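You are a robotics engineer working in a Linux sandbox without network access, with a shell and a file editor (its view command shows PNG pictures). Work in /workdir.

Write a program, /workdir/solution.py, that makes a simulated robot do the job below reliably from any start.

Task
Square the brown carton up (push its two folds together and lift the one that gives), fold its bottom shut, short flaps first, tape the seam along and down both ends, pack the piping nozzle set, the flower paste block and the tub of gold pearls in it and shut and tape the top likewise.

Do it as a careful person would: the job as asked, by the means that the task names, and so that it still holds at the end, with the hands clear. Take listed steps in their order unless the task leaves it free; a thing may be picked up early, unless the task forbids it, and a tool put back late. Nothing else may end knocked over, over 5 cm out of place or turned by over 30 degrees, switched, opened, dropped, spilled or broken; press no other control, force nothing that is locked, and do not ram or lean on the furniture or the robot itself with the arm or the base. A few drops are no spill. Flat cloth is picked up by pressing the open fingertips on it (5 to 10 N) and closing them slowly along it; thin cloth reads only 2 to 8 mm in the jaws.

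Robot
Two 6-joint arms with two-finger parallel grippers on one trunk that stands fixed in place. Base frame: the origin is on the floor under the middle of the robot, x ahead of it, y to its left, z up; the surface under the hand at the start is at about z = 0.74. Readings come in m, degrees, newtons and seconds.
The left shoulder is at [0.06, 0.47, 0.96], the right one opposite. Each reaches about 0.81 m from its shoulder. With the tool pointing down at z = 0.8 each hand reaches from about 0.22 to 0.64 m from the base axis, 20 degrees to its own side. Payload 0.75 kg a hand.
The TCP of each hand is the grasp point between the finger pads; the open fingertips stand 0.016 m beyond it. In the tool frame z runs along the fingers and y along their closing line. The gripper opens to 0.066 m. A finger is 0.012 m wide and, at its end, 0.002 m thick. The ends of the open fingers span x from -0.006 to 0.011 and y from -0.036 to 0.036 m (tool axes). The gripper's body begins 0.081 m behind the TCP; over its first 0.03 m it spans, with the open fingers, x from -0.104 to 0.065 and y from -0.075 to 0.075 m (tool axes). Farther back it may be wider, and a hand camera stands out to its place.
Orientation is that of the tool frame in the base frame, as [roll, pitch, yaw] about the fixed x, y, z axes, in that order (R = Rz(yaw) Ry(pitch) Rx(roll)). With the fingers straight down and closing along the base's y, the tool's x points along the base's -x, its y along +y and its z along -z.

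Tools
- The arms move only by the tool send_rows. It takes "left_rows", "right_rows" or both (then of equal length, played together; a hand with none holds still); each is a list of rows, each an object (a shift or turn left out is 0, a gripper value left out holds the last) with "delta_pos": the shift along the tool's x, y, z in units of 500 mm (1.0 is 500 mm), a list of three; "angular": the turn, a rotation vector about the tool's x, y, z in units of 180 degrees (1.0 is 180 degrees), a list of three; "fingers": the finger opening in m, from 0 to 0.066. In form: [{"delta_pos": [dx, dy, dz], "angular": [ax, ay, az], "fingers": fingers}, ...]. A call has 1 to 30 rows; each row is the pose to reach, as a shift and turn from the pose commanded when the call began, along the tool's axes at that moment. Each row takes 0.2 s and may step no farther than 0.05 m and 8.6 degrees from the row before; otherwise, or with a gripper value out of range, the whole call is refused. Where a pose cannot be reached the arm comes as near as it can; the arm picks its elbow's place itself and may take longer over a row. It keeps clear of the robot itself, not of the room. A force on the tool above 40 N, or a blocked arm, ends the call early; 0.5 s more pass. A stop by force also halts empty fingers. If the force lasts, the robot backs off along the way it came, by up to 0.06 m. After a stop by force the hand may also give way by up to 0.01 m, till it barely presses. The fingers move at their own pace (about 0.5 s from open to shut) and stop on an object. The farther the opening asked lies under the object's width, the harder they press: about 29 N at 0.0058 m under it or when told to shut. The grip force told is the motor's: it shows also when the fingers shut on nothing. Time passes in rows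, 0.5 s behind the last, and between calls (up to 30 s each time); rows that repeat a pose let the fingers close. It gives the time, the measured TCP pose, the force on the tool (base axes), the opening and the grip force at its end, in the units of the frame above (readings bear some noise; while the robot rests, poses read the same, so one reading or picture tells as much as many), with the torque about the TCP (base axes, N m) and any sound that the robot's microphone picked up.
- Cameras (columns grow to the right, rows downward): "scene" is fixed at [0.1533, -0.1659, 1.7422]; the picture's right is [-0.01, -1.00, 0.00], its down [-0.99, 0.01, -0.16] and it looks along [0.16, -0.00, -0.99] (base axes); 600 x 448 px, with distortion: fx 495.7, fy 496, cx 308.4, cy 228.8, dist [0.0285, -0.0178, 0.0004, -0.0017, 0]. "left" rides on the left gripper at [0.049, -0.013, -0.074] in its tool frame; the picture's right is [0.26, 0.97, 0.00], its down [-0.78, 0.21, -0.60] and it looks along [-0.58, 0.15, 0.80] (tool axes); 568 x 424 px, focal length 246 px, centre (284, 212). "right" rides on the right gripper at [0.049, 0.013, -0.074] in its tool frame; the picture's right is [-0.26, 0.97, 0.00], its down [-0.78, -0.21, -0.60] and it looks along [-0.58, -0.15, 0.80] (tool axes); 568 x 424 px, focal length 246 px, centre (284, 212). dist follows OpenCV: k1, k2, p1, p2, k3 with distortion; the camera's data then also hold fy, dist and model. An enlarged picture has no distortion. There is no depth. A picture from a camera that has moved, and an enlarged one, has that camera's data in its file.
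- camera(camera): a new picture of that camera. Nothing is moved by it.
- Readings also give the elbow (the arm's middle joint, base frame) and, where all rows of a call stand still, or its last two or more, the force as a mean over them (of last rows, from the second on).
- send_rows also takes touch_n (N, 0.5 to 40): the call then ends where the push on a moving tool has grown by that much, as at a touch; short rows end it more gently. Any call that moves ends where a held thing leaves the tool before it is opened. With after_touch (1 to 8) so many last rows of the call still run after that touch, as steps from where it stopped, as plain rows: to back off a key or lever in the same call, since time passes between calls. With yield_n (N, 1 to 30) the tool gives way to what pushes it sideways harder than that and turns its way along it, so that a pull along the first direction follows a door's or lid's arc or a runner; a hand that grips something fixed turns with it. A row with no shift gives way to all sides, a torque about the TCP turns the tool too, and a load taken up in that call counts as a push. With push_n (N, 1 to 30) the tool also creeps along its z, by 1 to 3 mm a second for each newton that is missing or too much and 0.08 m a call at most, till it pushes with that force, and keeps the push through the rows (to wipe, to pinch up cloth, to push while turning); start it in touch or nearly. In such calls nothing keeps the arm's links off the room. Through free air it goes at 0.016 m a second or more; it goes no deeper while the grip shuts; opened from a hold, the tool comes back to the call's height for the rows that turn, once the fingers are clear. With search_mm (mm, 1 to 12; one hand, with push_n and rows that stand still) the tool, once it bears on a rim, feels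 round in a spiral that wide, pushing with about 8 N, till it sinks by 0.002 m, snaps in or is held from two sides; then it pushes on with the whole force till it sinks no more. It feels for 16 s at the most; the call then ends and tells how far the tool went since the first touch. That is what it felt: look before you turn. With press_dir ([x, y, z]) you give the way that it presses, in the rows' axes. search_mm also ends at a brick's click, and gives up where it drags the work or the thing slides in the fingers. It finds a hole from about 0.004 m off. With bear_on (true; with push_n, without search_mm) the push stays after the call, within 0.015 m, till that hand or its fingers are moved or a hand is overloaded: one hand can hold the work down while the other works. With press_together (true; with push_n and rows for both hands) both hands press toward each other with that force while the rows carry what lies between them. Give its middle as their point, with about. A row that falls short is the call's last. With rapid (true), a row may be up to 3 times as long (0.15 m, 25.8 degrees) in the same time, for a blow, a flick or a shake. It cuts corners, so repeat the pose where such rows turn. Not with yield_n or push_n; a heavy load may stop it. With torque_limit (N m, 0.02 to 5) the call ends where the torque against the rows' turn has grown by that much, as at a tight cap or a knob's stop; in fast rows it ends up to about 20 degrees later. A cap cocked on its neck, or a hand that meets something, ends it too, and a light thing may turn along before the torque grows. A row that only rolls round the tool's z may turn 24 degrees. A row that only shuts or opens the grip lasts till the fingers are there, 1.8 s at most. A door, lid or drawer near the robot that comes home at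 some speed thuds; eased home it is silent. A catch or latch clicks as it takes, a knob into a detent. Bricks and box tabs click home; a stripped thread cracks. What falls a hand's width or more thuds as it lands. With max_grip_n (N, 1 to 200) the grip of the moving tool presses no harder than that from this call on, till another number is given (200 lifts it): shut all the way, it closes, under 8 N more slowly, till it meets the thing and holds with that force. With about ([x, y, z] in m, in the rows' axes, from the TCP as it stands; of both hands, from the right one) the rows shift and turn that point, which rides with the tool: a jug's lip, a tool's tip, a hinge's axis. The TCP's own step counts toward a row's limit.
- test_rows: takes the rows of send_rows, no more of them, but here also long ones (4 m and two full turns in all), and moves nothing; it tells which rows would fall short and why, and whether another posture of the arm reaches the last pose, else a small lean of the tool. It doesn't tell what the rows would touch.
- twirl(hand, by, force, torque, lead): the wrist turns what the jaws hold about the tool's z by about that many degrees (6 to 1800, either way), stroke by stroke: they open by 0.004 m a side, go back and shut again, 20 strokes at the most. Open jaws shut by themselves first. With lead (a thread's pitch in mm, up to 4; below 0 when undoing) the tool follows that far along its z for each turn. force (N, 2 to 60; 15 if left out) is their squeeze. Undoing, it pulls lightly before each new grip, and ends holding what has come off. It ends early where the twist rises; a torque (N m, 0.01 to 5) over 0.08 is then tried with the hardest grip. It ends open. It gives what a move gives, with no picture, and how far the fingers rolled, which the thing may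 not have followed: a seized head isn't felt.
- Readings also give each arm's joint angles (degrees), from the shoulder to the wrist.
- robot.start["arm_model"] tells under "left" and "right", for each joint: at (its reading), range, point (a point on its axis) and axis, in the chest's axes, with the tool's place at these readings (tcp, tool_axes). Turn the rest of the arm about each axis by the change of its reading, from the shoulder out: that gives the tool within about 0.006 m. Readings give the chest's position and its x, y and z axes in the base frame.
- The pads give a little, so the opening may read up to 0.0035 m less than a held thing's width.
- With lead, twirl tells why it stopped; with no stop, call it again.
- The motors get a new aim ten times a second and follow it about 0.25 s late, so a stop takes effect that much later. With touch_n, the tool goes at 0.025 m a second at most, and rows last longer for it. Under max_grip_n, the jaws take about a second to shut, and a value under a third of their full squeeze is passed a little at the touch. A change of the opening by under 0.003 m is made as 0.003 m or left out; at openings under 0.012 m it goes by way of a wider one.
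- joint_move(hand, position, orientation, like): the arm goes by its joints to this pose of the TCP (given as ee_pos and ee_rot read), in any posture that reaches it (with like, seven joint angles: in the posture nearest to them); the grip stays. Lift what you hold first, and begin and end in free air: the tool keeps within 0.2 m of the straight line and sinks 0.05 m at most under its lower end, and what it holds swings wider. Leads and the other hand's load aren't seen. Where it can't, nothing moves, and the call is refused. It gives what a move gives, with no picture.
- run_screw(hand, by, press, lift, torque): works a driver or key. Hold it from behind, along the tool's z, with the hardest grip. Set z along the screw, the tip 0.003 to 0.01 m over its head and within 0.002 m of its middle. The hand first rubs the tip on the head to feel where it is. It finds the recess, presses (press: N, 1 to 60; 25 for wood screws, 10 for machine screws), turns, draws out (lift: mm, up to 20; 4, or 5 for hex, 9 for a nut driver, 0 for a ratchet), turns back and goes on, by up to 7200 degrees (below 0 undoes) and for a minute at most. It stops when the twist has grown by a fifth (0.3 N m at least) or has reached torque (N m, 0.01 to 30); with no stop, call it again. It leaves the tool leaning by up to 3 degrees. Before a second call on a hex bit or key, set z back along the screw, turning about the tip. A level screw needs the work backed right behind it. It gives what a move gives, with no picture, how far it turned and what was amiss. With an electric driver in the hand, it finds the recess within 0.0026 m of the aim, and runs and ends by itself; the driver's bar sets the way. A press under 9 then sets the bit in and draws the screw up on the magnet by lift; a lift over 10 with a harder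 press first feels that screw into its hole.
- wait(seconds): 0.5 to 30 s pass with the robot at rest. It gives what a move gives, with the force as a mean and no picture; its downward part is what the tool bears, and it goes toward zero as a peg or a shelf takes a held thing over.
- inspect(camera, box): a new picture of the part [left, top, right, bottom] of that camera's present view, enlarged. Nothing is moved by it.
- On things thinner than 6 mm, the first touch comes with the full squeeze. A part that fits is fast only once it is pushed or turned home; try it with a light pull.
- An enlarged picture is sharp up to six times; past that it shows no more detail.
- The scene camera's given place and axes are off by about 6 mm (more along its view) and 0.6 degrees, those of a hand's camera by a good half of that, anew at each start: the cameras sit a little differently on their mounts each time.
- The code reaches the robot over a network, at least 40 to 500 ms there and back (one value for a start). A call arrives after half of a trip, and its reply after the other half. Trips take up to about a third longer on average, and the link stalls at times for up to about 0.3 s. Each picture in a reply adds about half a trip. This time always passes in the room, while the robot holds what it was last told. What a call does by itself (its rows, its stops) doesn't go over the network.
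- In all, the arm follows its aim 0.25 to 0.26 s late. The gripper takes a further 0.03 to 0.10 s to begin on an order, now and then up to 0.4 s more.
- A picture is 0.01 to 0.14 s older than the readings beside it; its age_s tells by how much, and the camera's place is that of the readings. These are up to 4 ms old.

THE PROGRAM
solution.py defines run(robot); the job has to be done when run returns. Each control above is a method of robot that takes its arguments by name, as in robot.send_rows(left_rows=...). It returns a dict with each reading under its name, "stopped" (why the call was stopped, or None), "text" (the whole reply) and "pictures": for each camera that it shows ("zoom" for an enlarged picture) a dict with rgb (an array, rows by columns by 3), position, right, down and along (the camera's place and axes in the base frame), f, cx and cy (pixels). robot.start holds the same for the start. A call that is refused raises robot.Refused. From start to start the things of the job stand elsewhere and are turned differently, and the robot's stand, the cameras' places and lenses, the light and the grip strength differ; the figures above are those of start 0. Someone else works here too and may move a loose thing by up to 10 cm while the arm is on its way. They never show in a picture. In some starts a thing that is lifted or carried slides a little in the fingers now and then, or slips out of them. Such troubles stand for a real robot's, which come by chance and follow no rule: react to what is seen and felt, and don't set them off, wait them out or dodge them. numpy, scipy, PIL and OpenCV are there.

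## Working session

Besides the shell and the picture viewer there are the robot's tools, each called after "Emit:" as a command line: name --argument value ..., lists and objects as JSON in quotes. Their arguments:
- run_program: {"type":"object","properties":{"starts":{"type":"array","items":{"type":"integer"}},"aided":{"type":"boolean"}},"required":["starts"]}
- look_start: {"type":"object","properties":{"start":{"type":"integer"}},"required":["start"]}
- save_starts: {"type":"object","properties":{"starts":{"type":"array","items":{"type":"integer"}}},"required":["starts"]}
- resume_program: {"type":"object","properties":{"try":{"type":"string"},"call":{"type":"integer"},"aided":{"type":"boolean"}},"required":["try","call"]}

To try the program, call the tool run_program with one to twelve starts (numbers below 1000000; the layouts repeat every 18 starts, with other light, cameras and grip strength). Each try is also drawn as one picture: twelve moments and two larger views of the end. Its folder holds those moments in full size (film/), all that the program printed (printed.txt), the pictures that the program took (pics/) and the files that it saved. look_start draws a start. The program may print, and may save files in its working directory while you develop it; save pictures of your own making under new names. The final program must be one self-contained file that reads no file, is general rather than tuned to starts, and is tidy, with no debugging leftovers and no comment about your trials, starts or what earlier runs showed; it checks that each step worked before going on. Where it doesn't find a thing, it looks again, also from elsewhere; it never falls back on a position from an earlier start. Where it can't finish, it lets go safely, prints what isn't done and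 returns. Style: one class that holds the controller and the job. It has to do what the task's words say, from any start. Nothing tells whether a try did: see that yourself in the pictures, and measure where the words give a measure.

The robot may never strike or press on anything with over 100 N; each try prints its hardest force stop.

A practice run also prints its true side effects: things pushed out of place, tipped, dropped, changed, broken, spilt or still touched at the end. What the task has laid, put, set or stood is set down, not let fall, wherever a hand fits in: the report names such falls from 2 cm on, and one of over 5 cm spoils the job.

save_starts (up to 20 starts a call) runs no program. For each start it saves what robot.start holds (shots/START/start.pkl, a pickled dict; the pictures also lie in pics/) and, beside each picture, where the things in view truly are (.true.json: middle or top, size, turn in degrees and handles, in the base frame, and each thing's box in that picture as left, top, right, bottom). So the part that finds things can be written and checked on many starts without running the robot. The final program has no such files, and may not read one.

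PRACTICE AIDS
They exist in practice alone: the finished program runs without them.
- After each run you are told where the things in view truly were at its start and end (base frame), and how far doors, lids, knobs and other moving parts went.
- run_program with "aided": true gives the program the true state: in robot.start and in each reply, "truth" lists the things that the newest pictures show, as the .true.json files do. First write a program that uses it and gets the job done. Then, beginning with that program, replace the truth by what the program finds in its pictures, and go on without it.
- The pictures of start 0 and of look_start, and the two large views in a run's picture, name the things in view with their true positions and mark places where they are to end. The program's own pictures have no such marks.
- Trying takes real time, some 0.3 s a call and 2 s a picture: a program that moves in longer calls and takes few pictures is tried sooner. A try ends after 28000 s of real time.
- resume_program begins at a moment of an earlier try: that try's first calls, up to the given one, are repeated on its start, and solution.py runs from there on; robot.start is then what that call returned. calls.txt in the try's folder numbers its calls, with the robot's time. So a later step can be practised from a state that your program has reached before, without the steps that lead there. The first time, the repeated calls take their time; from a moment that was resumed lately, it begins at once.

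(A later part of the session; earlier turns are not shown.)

```bash
cd /workdir && cat exp/box.py exp/gun.py && cat x/f1.py x/cal1.py x/cal1b.py
```

```text
def boxf(b):
    """centre, u (left), a (bottom->top), w (front->back), shear"""
    T={k:b.truth[k] for k in b.seen}
    a=-unit(sum(V(*T[k]['axis']) for k in T if k.endswith('wall')))
    u=unit(sum(s*V(*T[k]['axis']) for k,s in(('front bottom flap',1),('back bottom flap',-1),('front top flap',-1),('back top flap',1)) if k in T))
    u=unit(u-a*(u@a)); w=np.cross(a,u)
    th=T['left wall']['now'] if 'left wall' in T else T['right wall']['now'] if 'right wall' in T else 180-T['back wall']['now']
    t=np.radians(th); return V(*T['brown carton']['centre'])+0.00175*w+0.075*(-np.cos(t)*u+np.sin(t)*w),u,a,w,th
def flat(u): return unit(u*V(1,1,0))
def paddle(C,u,side,rho,gap,gam=45,f=0.066):
    v=np.cross(u,Z); d=-Z*np.cos(np.radians(rho))+v*np.sin(np.radians(rho)); g=np.radians(gam)
    R=frame(-side*u*np.cos(g)+d*np.sin(g),d); return tip(C+side*(0.1085+gap)*u,R,f)
def both(b,f,**kw):
    return b.go(left=f('left',1),right=f('right',-1),**kw)
def tumble(b,C,u,h0,h1,dest,F=9,r0=20):
    """C: contact centre now; turns near end up by 90 deg"""
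    b.jgo(**{h:paddle(C+0.16*Z,u,s,0,0.08) for h,s in(('left',1),('right',-1))})
    both(b,lambda h,s:[paddle(C,u,s,r0,0.06),paddle(C,u,s,r0,0.03)],step=0.02,quiet=True)
    both(b,lambda h,s:b.ff(h,paddle(C,u,s,r0,0.0),-s*F*u),step=0.008); b.tr(); b.pic()
    def P(k):
        ang=90*k; hz=0.74+h0*np.cos(np.radians(ang))+h1*np.sin(np.radians(ang))
        p=C+(dest-C)*min(1,2*k); p[2]=hz+0.02
        return p,unit(u+(Y-u)*min(1,2*k)),r0-ang
    ks=np.linspace(0,1,10)
    both(b,lambda h,s:[b.ff(h,paddle(P(k)[0],P(k)[1],s,P(k)[2],0),-s*F*P(k)[1]) for k in ks[:5]],step=0.015,astep=4); b.tr(); b.pic()
    both(b,lambda h,s:[b.ff(h,paddle(P(k)[0],P(k)[1],s,P(k)[2],0),-s*F*P(k)[1]) for k in ks[5:]],step=0.015,astep=4); b.tr()
    E=P(1)[0]-0.025*Z
    both(b,lambda h,s:b.ff(h,paddle(E,Y,s,r0-90,0),-s*F*Y),step=0.008); b.tr(); b.pic()
    both(b,lambda h,s:[paddle(E,Y,s,r0-90,0.03),paddle(E+0.05*Z,Y,s,-30,0.08)],step=0.015,quiet=True); b.pic(); b.tr()
def pinchR(u,rho,psi,sx):
    v=np.cross(u,Z); d=-Z*np.cos(np.radians(rho))+v*np.sin(np.radians(rho)); g=np.radians(psi)
    return frame(d*np.cos(g)+u*np.sin(g),sx*u)
def lean(d,t,cube=1):
    """tool leaning toward horizontal d by t deg; cube=1: camera side underneath/outward"""
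    a=np.radians(t); return frame(-d*np.sin(a)-Z*np.cos(a),cube*d)
def onflap(H,n,ph,r,off=0.0055):
    a=np.radians(ph); return H+r*(-n*np.sin(a)+Z*np.cos(a))+off*(n*np.cos(a)+Z*np.sin(a))
def side(u,s,t,hv=-1):
    """tool leaning outward along s*u, rail along u, housing toward the robot"""
    a=np.radians(t); return frame(-s*u*np.sin(a)-Z*np.cos(a),-hv*np.cross(u,Z))
def U(g): a=np.radians(g); return V(-np.sin(a),np.cos(a),0)
def pinch_short(C,u,s,ph,r=0.058,psi=15,dv=0.015,f=None):
    v=np.cross(u,Z); a=np.radians(ph); e=-s*u*np.sin(a)+Z*np.cos(a); g=np.radians(psi)
    return C+s*0.1068*u+0.047*Z+r*e+dv*v,frame(-e*np.cos(g)+v*np.sin(g),-v),f
def pinch_long(C,u,s,ph=0,du=0,r=0.055,psi=0,f=None,sx=-1):
    """s=+1 far (back) flap, -1 near flap"""
    v=np.cross(u,Z); a=np.radians(ph); e=-s*v*np.sin(a)+Z*np.cos(a); g=np.radians(psi)
    return C+s*0.0768*v+0.051*Z+r*e+du*u,frame(-e*np.cos(g)+u*np.sin(g),sx*u),f
def poke(C,u,s,ph,r=0.06,dv=0,out=30,fw=20,off=0.0055,up=0):
    v=np.cross(u,Z); R=frame(-Z-s*u*np.tan(np.radians(out))+v*np.tan(np.radians(fw)),-v)
    return tip(onflap(C+s*0.105*u+0.047*Z,s*u,ph,r,off)+up*Z+dv*v,R,0.0)
def poke_long(C,u,s,ph,r=0.06,du=0,out=30,sw=20,off=0.0055,up=0,f=0.0,x=None):
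    v=np.cross(u,Z); R=frame(-Z-s*v*np.tan(np.radians(out))-u*np.tan(np.radians(sw)),u if x is None else x)
    return tip(onflap(C+s*0.075*v+0.051*Z,s*v,ph,r,off)+up*Z+du*u,R,f)
def straddle(C,u,du=0,up=0,sw=20,dv=0,f=0.066):
    v=np.cross(u,Z); return tip(C+(0.0545+up)*Z+du*u+dv*v,frame(-Z-u*np.tan(np.radians(sw)),u),f)
def pad(C,n,half,hz,ph,r=0.06,out=50,off=0.0055,up=0,f=0.066):
    a=np.radians(out); return tip(onflap(C+half*n+hz*Z,n,ph,r,off)+up*Z,frame(-n*np.sin(a)-Z*np.cos(a),n),f)
def DRY(b): return b.r.__class__.__name__=='F'
def look(b,C=None,u=None):
    b.pic(); b.tr()
    if not DRY(b) or C is None: C,u=boxf(b)[:2]
    u=flat(u); return C,u,np.cross(u,Z)
def press(b,h,g,H,n,pose,r=0.06,end=92,dph=14,ph0=0,lead=0.045,verbose=True):
    """h pushes flap (hinge H, outward n) by feedback while g holds. pose(pt,ph)->(tcp,R,f) puts the pushing tip at pt"""
    g0=b.pose(g)[0] if g else None; ph=ph0
    for i in range(16):
        d=(b.pose(g)[0]-g0)*V(1,1,0) if g else 0*Z
        if i:
            pt=b.pose(h)[0]-pose(0*Z,ph)[0]-H-d; ph=np.degrees(np.arctan2(-pt@n,pt[2])+np.arcsin(0.004/np.hypot(pt@n,pt[2])))
            if verbose: print(f'  ph {ph:.0f} r {np.hypot(pt@n,pt[2])*1e3:.0f} d {d@n*1e3:.0f} e{np.round((b.cmd[h][0]-b.pose(h)[0])*1e3)}',end=''); b.tr()
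            if ph>end-2: return True
        nx=min(ph+dph,end+3); t=pose(onflap(H+d,n,nx,r,0.004),nx)
        e=b.cmd[h][0]-b.pose(h)[0] if i else 0*Z; e=e*min(1,lead/(np.linalg.norm(e)+1e-9))
        k={h:(t[0]+e-0.5*d,)+t[1:]}
        if g: k[g]=(b.cmd[g][0]-0.5*d,None)
        if not b.go(step=0.01,quiet=True,**k): return False
    return False
def gunth(u,th):
    """th: lean of the gun from upright; <0 handle leans toward travel u"""
    return gunR(u,th)
def gunrep(b,C,u):
    t=b.truth['red tape gun']; v=np.cross(u,Z); M=np.array([u,v,Z]); c=V(*t['centre']); h=V(*t['handles'][0])
    d=c-h; a=np.arctan2(d@u,-d[2])-np.arctan2(-0.017,0.094)*1; Rg=gunR(u,np.degrees(a)); r=c+Rg@ROLLER
    print('   gun c',np.round(M@(c-C)*1e3),'h',np.round(M@(h-C)*1e3),'th %.0f'%np.degrees(a),'roller',np.round(M@(r-C)*1e3),'seen' if 'red tape gun' in b.seen else 'OLD')
def GT(beta,gx=-0.045):
    p,R=grasp_T(beta,gx); return p,R@rv(Z,180)
def other(q):
    q=q+V(0,0,0,np.pi,-2*q[4],np.pi); q[[3,5]]=(q[[3,5]]+np.pi)%(2*np.pi)-np.pi; return q
def jq(b,h,Q,f=None,**kw):
    q=ik(h,*b.cmd[h],b.q(h)); L=[]
    for t in Q:
        n=int(np.abs(t-q).max()/0.1)+1; L+=[fk(h,q+(t-q)*k/n)[:2]+(f,) for k in range(1,n+1)]; q=t
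    return b.go(**{h:L},step=0.049,astep=8.5,**kw)
def load(h,t,q,F,at,W=4.5,com=None):
    """command that holds the gun's weight and presses with F at point at"""
    q=ik(h,t[0],t[1],q); J=jac(h,q); F=np.array(F,float)
    w=np.r_[F+W*Z,np.cross(at-t[0],F)+np.cross(com-t[0],W*Z)]
    return fk(h,q+J.T@w/KP)[:2],q
FRIC=np.radians([0.18,0.8,0.5,0.6,0.2,0.2]); SAG=np.radians([0,0.45,0.07,0,0,0])
from scipy.optimize import least_squares
def inhand(b,G):
    """true gun pose in the read tool frame, as a grasp G"""
    if DRY(b) or 'red tape gun' not in b.seen: print('   gun unseen'); return G
    t=b.truth['red tape gun']; c=V(*t['centre']); h=V(*t['handles'][0]); p,R=b.pose('right'); R0=R@G[1].T
    def res(w):
        Rg=Rot.from_rotvec(w).as_matrix()@R0; x=Rg[:,0]; a=np.radians(t['yaw'])
        return np.r_[(c+Rg@V(-0.094,-0.017,0)-h)/0.0005,(np.degrees(np.arccos(Rg[2,2]))-t['tilt'])/0.4,(x[0]*np.sin(a)-x[1]*np.cos(a))/0.008,w/0.08]
    w=least_squares(res,np.zeros(3)).x; Rg=Rot.from_rotvec(w).as_matrix()@R0
    N=(Rg.T@(p-c),Rg.T@R); print('   inhand tcp',np.round(N[0]*1e3),'dw',np.round(np.degrees(Rg.T@w),1),'droller',np.round((R@N[1].T@(ROLLER-N[0])-R@G[1].T@(ROLLER-G[0]))*1e3)); return N
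def track(b,paths,step=0.02,astep=6,W={},**kw):
    """paths[h]=[(p,R,F,at,f)] wanted poses; adds stiffness and friction feed-forward"""
    out={}
    m=max(len(w) for w in paths.values()); S=b.mem.setdefault('trk',{}); rows={h:[] for h in paths}
    for h in paths:
        if h not in S or np.linalg.norm(S[h]['cmd']-b.cmd[h][0])>1e-6:
            p,R=b.pose(h); q=b.q(h); qc=ik(h,*b.cmd[h],q); S[h]=dict(p=p,R=R,F=0*Z,q=q,s=np.clip((qc-q+SAG)/FRIC,-1,1))
    for i in range(m):
        T={h:w[min(i,len(w)-1)] for h,w in paths.items()}
        n=int(max(max(np.linalg.norm(t[0]-S[h]['p'])/step,np.degrees(Rot.from_matrix(S[h]['R'].T@t[1]).magnitude())/astep,np.linalg.norm(t[2]-S[h]['F'])/2.5) for h,t in T.items()))+1
        for h,t in T.items():
            s=S[h]; p0,R0,F0=s['p'],s['R'],s['F']; d=Rot.from_matrix(R0.T@t[1]).as_rotvec()
            for k in range(1,n+1):
                p=p0+(t[0]-p0)*k/n; R=R0@Rot.from_rotvec(d*k/n).as_matrix(); F=F0+(t[2]-F0)*k/n
                q=ik(h,p,R,s['q']); s['s']=np.clip(s['s']+(q-s['q'])/0.004,-1,1); s['q']=q
                w=np.r_[F,np.cross(R@t[3],F)]
                if h in W: w=w+np.r_[W[h][0]*Z,np.cross(R@W[h][1],W[h][0]*Z)]
                rows[h].append(fk(h,q+jac(h,q).T@w/KP-SAG+FRIC*s['s'])[:2]+(t[4],))
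            s.update(p=t[0],R=t[1],F=t[2])
    ok=b.go(**rows,step=0.049,astep=8.5,quiet=True,**kw)
    for h in paths: S[h]['cmd']=b.cmd[h][0] if ok else 9*Z
    return ok
def wall_pose(C,n,half,roll,tau,F=0,f=0.066,gap=0):
    """open fingertips on the wall with outward normal n; roll: matrix; housing down at roll=I"""
    R=roll@frame(-n,Z)@rv(Y,-tau); return tip(C+(half+gap)*n,R)[:2]+(-F*n,TIP,f)
ROLLER=V(0.142,-0.053,0)
def grasp_T(beta,gx=-0.055,gz=-0.003):
    a=np.radians(beta); return V(gx,-0.017,gz),frame(V(np.sin(a),0,-np.cos(a)),V(-np.cos(a),0,-np.sin(a)))
def gunR(t,al,n=-Z):
    a=np.radians(al); x=n*np.cos(a)+t*np.sin(a); y=n*np.sin(a)-t*np.cos(a); return np.column_stack([x,y,np.cross(x,y)])
def at_roller(p,Rg,G): return (p+Rg@(G[0]-ROLLER),Rg@G[1])
def pick_gun(b,G):
    t=b.truth['red tape gun']; c=V(*t['centre']); Rg=rv(Z,t['yaw']); p=c+Rg@G[0]; R=Rg@G[1]
    b.go(right=(p-0.08*R[:,2]+0.05*Z,R,0.05),quiet=True); b.go(right=[(p-0.05*R[:,2],R),(p-0.004*Z,R)],step=0.015)
    b.pic('right')
    b.go(right=(None,None,0.0),hold=5); b.tr()
    b.go(right=(p+0.15*Z,R),step=0.015); b.tr()
def geo(b):
    t=b.truth['brown carton']; a=np.radians(t['yaw']+180); c=V(*t['centre'][:2],0.74); u=V(np.cos(a),np.sin(a),0); return c,u,np.cross(u,Z)
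def item_R(long_axis,lean):
    """tool x along the item, leaning towards the camera's side"""
    return axes(-Z*cosd(lean)-long_axis*sind(lean),long_axis)
def park(b,name,to):
    t=b.truth[name]; c=vec(*t['centre']); top=t['foot_top_z'][1]; a=heading(t['yaw']); a=a*np.sign(a@vec(-1,1,0))
    R=item_R(a,5); p=level(c)+(top-0.003)*Z
    b.go(left=Goal(p+0.12*Z,R,OPEN),by_joints=True); b.go(left=Goal(p+0.04*Z,R)); b.rep('left'); b.pic('left')
    b.go(left=Goal(p,R),step=0.012); b.rep('left'); b.grip('left',0); b.rep('left')
    b.load['left']=(1.0,ZERO); R2=item_R(Y,5); q=vec(*to,p[2])
    b.go(left=Goal(p+0.08*Z,R),step=0.02); b.rep('left'); b.go(left=[Goal(q+0.08*Z,R2),Goal(q+0.02*Z,R2)],step=0.02); b.go(left=Goal(q,R2),step=0.008); b.rep('left')
    b.load['left']=(0,ZERO); b.grip('left',OPEN); b.go(left=Goal(q+0.1*Z,R2)); b.pic(); b.tr(True)
def run(robot):
    b=Dev(robot,STATE); box=b.tbox(Carton(vec(.374,-.03,ON_FLAPS),U(67))); box=Carton(level(box.centre)+ON_FLAPS*Z,box.u)
    b.go(left=Goal(vec(.35,.3,1.1),item_R(-X,10)),right=Goal(vec(.33,-.4,1.05),axes(-Z+Y,-X),0.0),by_joints=True)
    park(b,'piping nozzle set',(0.47,0.37)); b.mark('a')
    def pads(box,gap=0.0,up=0.0,F=0.0,tilt=0.0,roll=0.0,f=None):
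        o={}
        for h,s in SIDE.items():
            n=s*box.v; R=spin(box.v,roll)@axes(-n*cosd(tilt)-Z*sind(tilt),box.u)
            o[h]=tip_goal(box.at(0,0,up)+(HALF_WIDTH+CARD+gap)*n,R,f,-F*n)
        return o
    def mv(*L,**k):
        b.go(**{h:[l[h] for l in L] for h in HANDS},**k)
    def show(): b.rep(*HANDS); b.pic(); b.tr()
    T=dict(tilt=45,f=0.0)
    mv(pads(box,0.05,0.12,**T),by_joints=True); mv(pads(box,0.04,0.035,**T),pads(box,0.012,0.035,**T)); mv(pads(box,0.002,0.035,7,**T),step=0.006); show()
    to=Carton(vec(0.345,0.02,ON_FLAPS),U(88))
    mv(pads(box,0.002,0.05,7,**T),pads(to,0.002,0.05,7,**T),pads(to,0.002,0.033,7,**T),step=0.012,turn=4); b.rep(*HANDS)
    mv(pads(to,0.002,0.033,0,**T),pads(to,0.03,0.035,0,**T),step=0.012)
    box=b.tbox(to); box=Carton(level(box.centre)+0.831*Z,box.u); b.mark('b')
    mv(pads(box,0.03,0.01,f=0.05),pads(box,0.012,0,f=0.05),step=0.02); b.settle(*HANDS); b.rep(*HANDS); b.zoom(box.at(0,0.2,0),0.13)
    mv(pads(box,0.002,0,8),step=0.006); show()
    mv(pads(box,0.002,0.085,8),step=0.015); show()
    mv(*[pads(box,0.002,0.085,8,roll=r) for r in range(10,91,10)],turn=5); show()
    mv(*[pads(box,0.002,0.085,8,roll=r) for r in range(100,181,10)],turn=5); show()
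    mv(pads(box,0.002,0.02,8,roll=180),step=0.015); mv(pads(box,0.002,-0.003,8,roll=180),step=0.006); show()
    mv(pads(box,0.002,0,0,roll=180),pads(box,0.03,0.005,0,roll=180),pads(box,0.06,0.15,0,roll=180),step=0.015); show(); b.mark('c')
exec(BODY)
REST={'left':Goal(vec(.27,.50,1.08),axes(-Z,-X)),'right':Goal(vec(.22,-.62,1.12),axes(-Z,vec(-1,0.8,0)))}
def views(h,c,leafx,n,seed):
    rng=np.random.default_rng(seed); m=SIDE[h]; al=vec(-.58,.15*m,.80); cam=vec(.049,-.013*m,-.074); L=[]; G=globals()
    def ok(q):
        B=body(G,h,q,0.066); P=B[0]
        return (P[:,2]-B[1]).min()>0.83 and plate(B)>0.03 and (P[:,0]-np.clip(P[:,2]-0.74,0,0.3)*0.5<leafx-0.13).all() and (P[:,1]*m>-0.28).all()
    while len(L)<150:
        R=Rotation.random(random_state=rng).as_matrix(); d=R@al
        if d[2]>-0.6 or R[2,2]>0.05: continue
        p=c-d*rng.uniform(0.24,0.34)-R@cam
        if not 0.3<stretch(h,p,R)<0.53: continue
        q=inverse(h,p,R)
        if abs(q[3])>2.3 or not 0.35<q[4]<1.9 or abs(q[5])>2.6 or not ok(q): continue
        L.append(q)
    L=np.array(L); S=[0]; W=vec(3,2,2,1,1.5,0.7)
    while len(S)<n: S.append(int(np.argmax(np.min([np.linalg.norm((L-L[i])*W,axis=1) for i in S],0))))
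    q=inverse(h,*REST[h][:2]); out=[]
    while S:
        S.sort(key=lambda i:np.abs(L[i]-q).max())
        for i in S:
            if all(ok(q+(L[i]-q)*k) for k in np.linspace(0,1,8)[1:]): break
        else: break
        S.remove(i); q=L[i]; out.append(Goal(*forward(h,q)[:2]))
    return out
def run(robot):
    b=Dev(robot,STATE)
    b.go(**{h:shifted(b.want[h],max(0,1.05-b.want[h].p[2])*Z) for h in HANDS}); b.go(**REST,by_joints=True); b.pic()
    t=b.truth['brown carton']; u=heading(t['yaw']+180); c=vec(*t['centre'])-0.075*u; lx=b.truth['carton leaflet']['centre'][0]
    b.zoom(c,0.2); b.zoom(vec(*b.truth['flower paste block']['centre']),0.2); b.zoom(vec(*b.truth['red tape gun']['centre']),0.2)
    for h in HANDS:
        for g in views(h,c,lx,13,1):
            b.go(**{h:g},by_joints=True,rest=1); b.pic(h)
        b.go(**{h:Goal(b.want[h].p+0.08*Z,b.want[h].R)}); b.go(**{h:REST[h]},by_joints=True)
    b.dump()
import numpy as np
def _box(x,y,z,d=12):
    g=[np.linspace(a,b,max(2,int((b-a)/d)+1)) for a,b in(x,y,z)]; P=np.stack(np.meshgrid(*g,indexing='ij'),-1)
    m=np.ones(P.shape[:3],bool); m[1:-1,1:-1,1:-1]=False; return P[m]/1e3
def hand_points(h,op):
    c=-13 if h=='left' else 13; o=op*500
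    P=[_box((-25,25),(-75,75),(-100,-73)),_box((-104,-65),(-22,22),(-125,-90)),_box((-121,-80),(-22,22),(-140,-118)),_box((-70,-20),(-15,15),(-135,-105)),_box((42,65),(c-13,c+13),(-88,-62)),_box((20,45),(-10,10),(-100,-82)),_box((-22,22),(-28,28),(-200,-100))]
    for s in(1,-1):
        for z,hx,t in((16,6,3),(0,8,7),(-20,16,14),(-40,28,26),(-60,30,27)):
            P.append(np.array([[x,s*(o+y),z] for x in(-hx,0,hx) for y in(0,t)])/1e3)
    return np.vstack(P)
def body(G,h,q,op):
    p,R,J,_=G['forward'](h,q); H=hand_points(h,op)@R.T+p; t=np.linspace(0,1,14)[:,None]
    A=np.vstack([J[1]+(J[2]-J[1])*t,J[2]+(J[3]-J[2])*t]); return np.vstack([H,A]),np.r_[np.zeros(len(H)),np.full(14,.04),np.full(14,.032)],len(H)
def gap(a,b):
    from scipy.spatial.distance import cdist
    return (cdist(a[0],b[0])-a[1][:,None]-b[1][None]).min()
def plate(a):
    P,r,n=a; P,r=np.vstack([P[:n],P[n+8:]]),np.r_[r[:n],r[n+8:]]
    return (np.hypot(np.maximum(P[:,0]-0.174,0),np.maximum(P[:,2]-0.86,0))-r).min()

REST={'left':Goal(vec(.27,.50,1.08),axes(-Z,-X)),'right':Goal(vec(.22,-.62,1.12),axes(-Z,vec(-1,0.8,0)))}
def views(h,c,leafx,n,seed):
    rng=np.random.default_rng(seed); m=SIDE[h]; al=vec(-.58,.15*m,.80); cam=vec(.049,-.013*m,-.074); L=[]; G=globals()
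    def ok(q):
        B=body(G,h,q,0.066); P=B[0]
        return (P[:,2]-B[1]).min()>0.83 and plate(B)>0.03 and (P[:,0]-np.clip(P[:,2]-0.74,0,0.3)*0.5<leafx-0.13).all() and (P[:,1]*m>-0.28).all()
    while len(L)<150:
        R=Rotation.random(random_state=rng).as_matrix(); d=R@al
        if d[2]>-0.6 or R[2,2]>0.05: continue
        p=c-d*rng.uniform(0.24,0.34)-R@cam
        if not 0.3<stretch(h,p,R)<0.53: continue
        q=inverse(h,p,R)
        if abs(q[3])>2.3 or not 0.35<q[4]<1.9 or abs(q[5])>2.6 or not ok(q): continue
        L.append(q)
    L=np.array(L); S=[0]; W=vec(3,2,2,1,1.5,0.7)
    while len(S)<n: S.append(int(np.argmax(np.min([np.linalg.norm((L-L[i])*W,axis=1) for i in S],0))))
    q=inverse(h,*REST[h][:2]); out=[]
    while S:
        S.sort(key=lambda i:np.abs(L[i]-q).max())
        for i in S:
            if all(ok(q+(L[i]-q)*k) for k in np.linspace(0,1,8)[1:]): break
        else: break
        S.remove(i); q=L[i]; out.append(Goal(*forward(h,q)[:2]))
    return out
def run(robot):
    b=Dev(robot,STATE)
    b.go(**{h:shifted(b.want[h],max(0,1.05-b.want[h].p[2])*Z) for h in HANDS}); b.go(**REST,by_joints=True); b.pic()
    t=b.truth['brown carton']; u=heading(t['yaw']+180); c=vec(*t['centre'])-0.075*u; lx=b.truth['carton leaflet']['centre'][0]
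    b.zoom(c,0.2); b.zoom(vec(*b.truth['flower paste block']['centre']),0.2); b.zoom(vec(*b.truth['red tape gun']['centre']),0.2)
    for h in HANDS:
        for g in views(h,c,lx,13,1):
            b.go(**{h:g},by_joints=True,rest=1); b.pic(h)
        b.go(**{h:Goal(b.want[h].p+0.08*Z,b.want[h].R)}); b.go(**{h:REST[h]},by_joints=True)
    b.dump()
```

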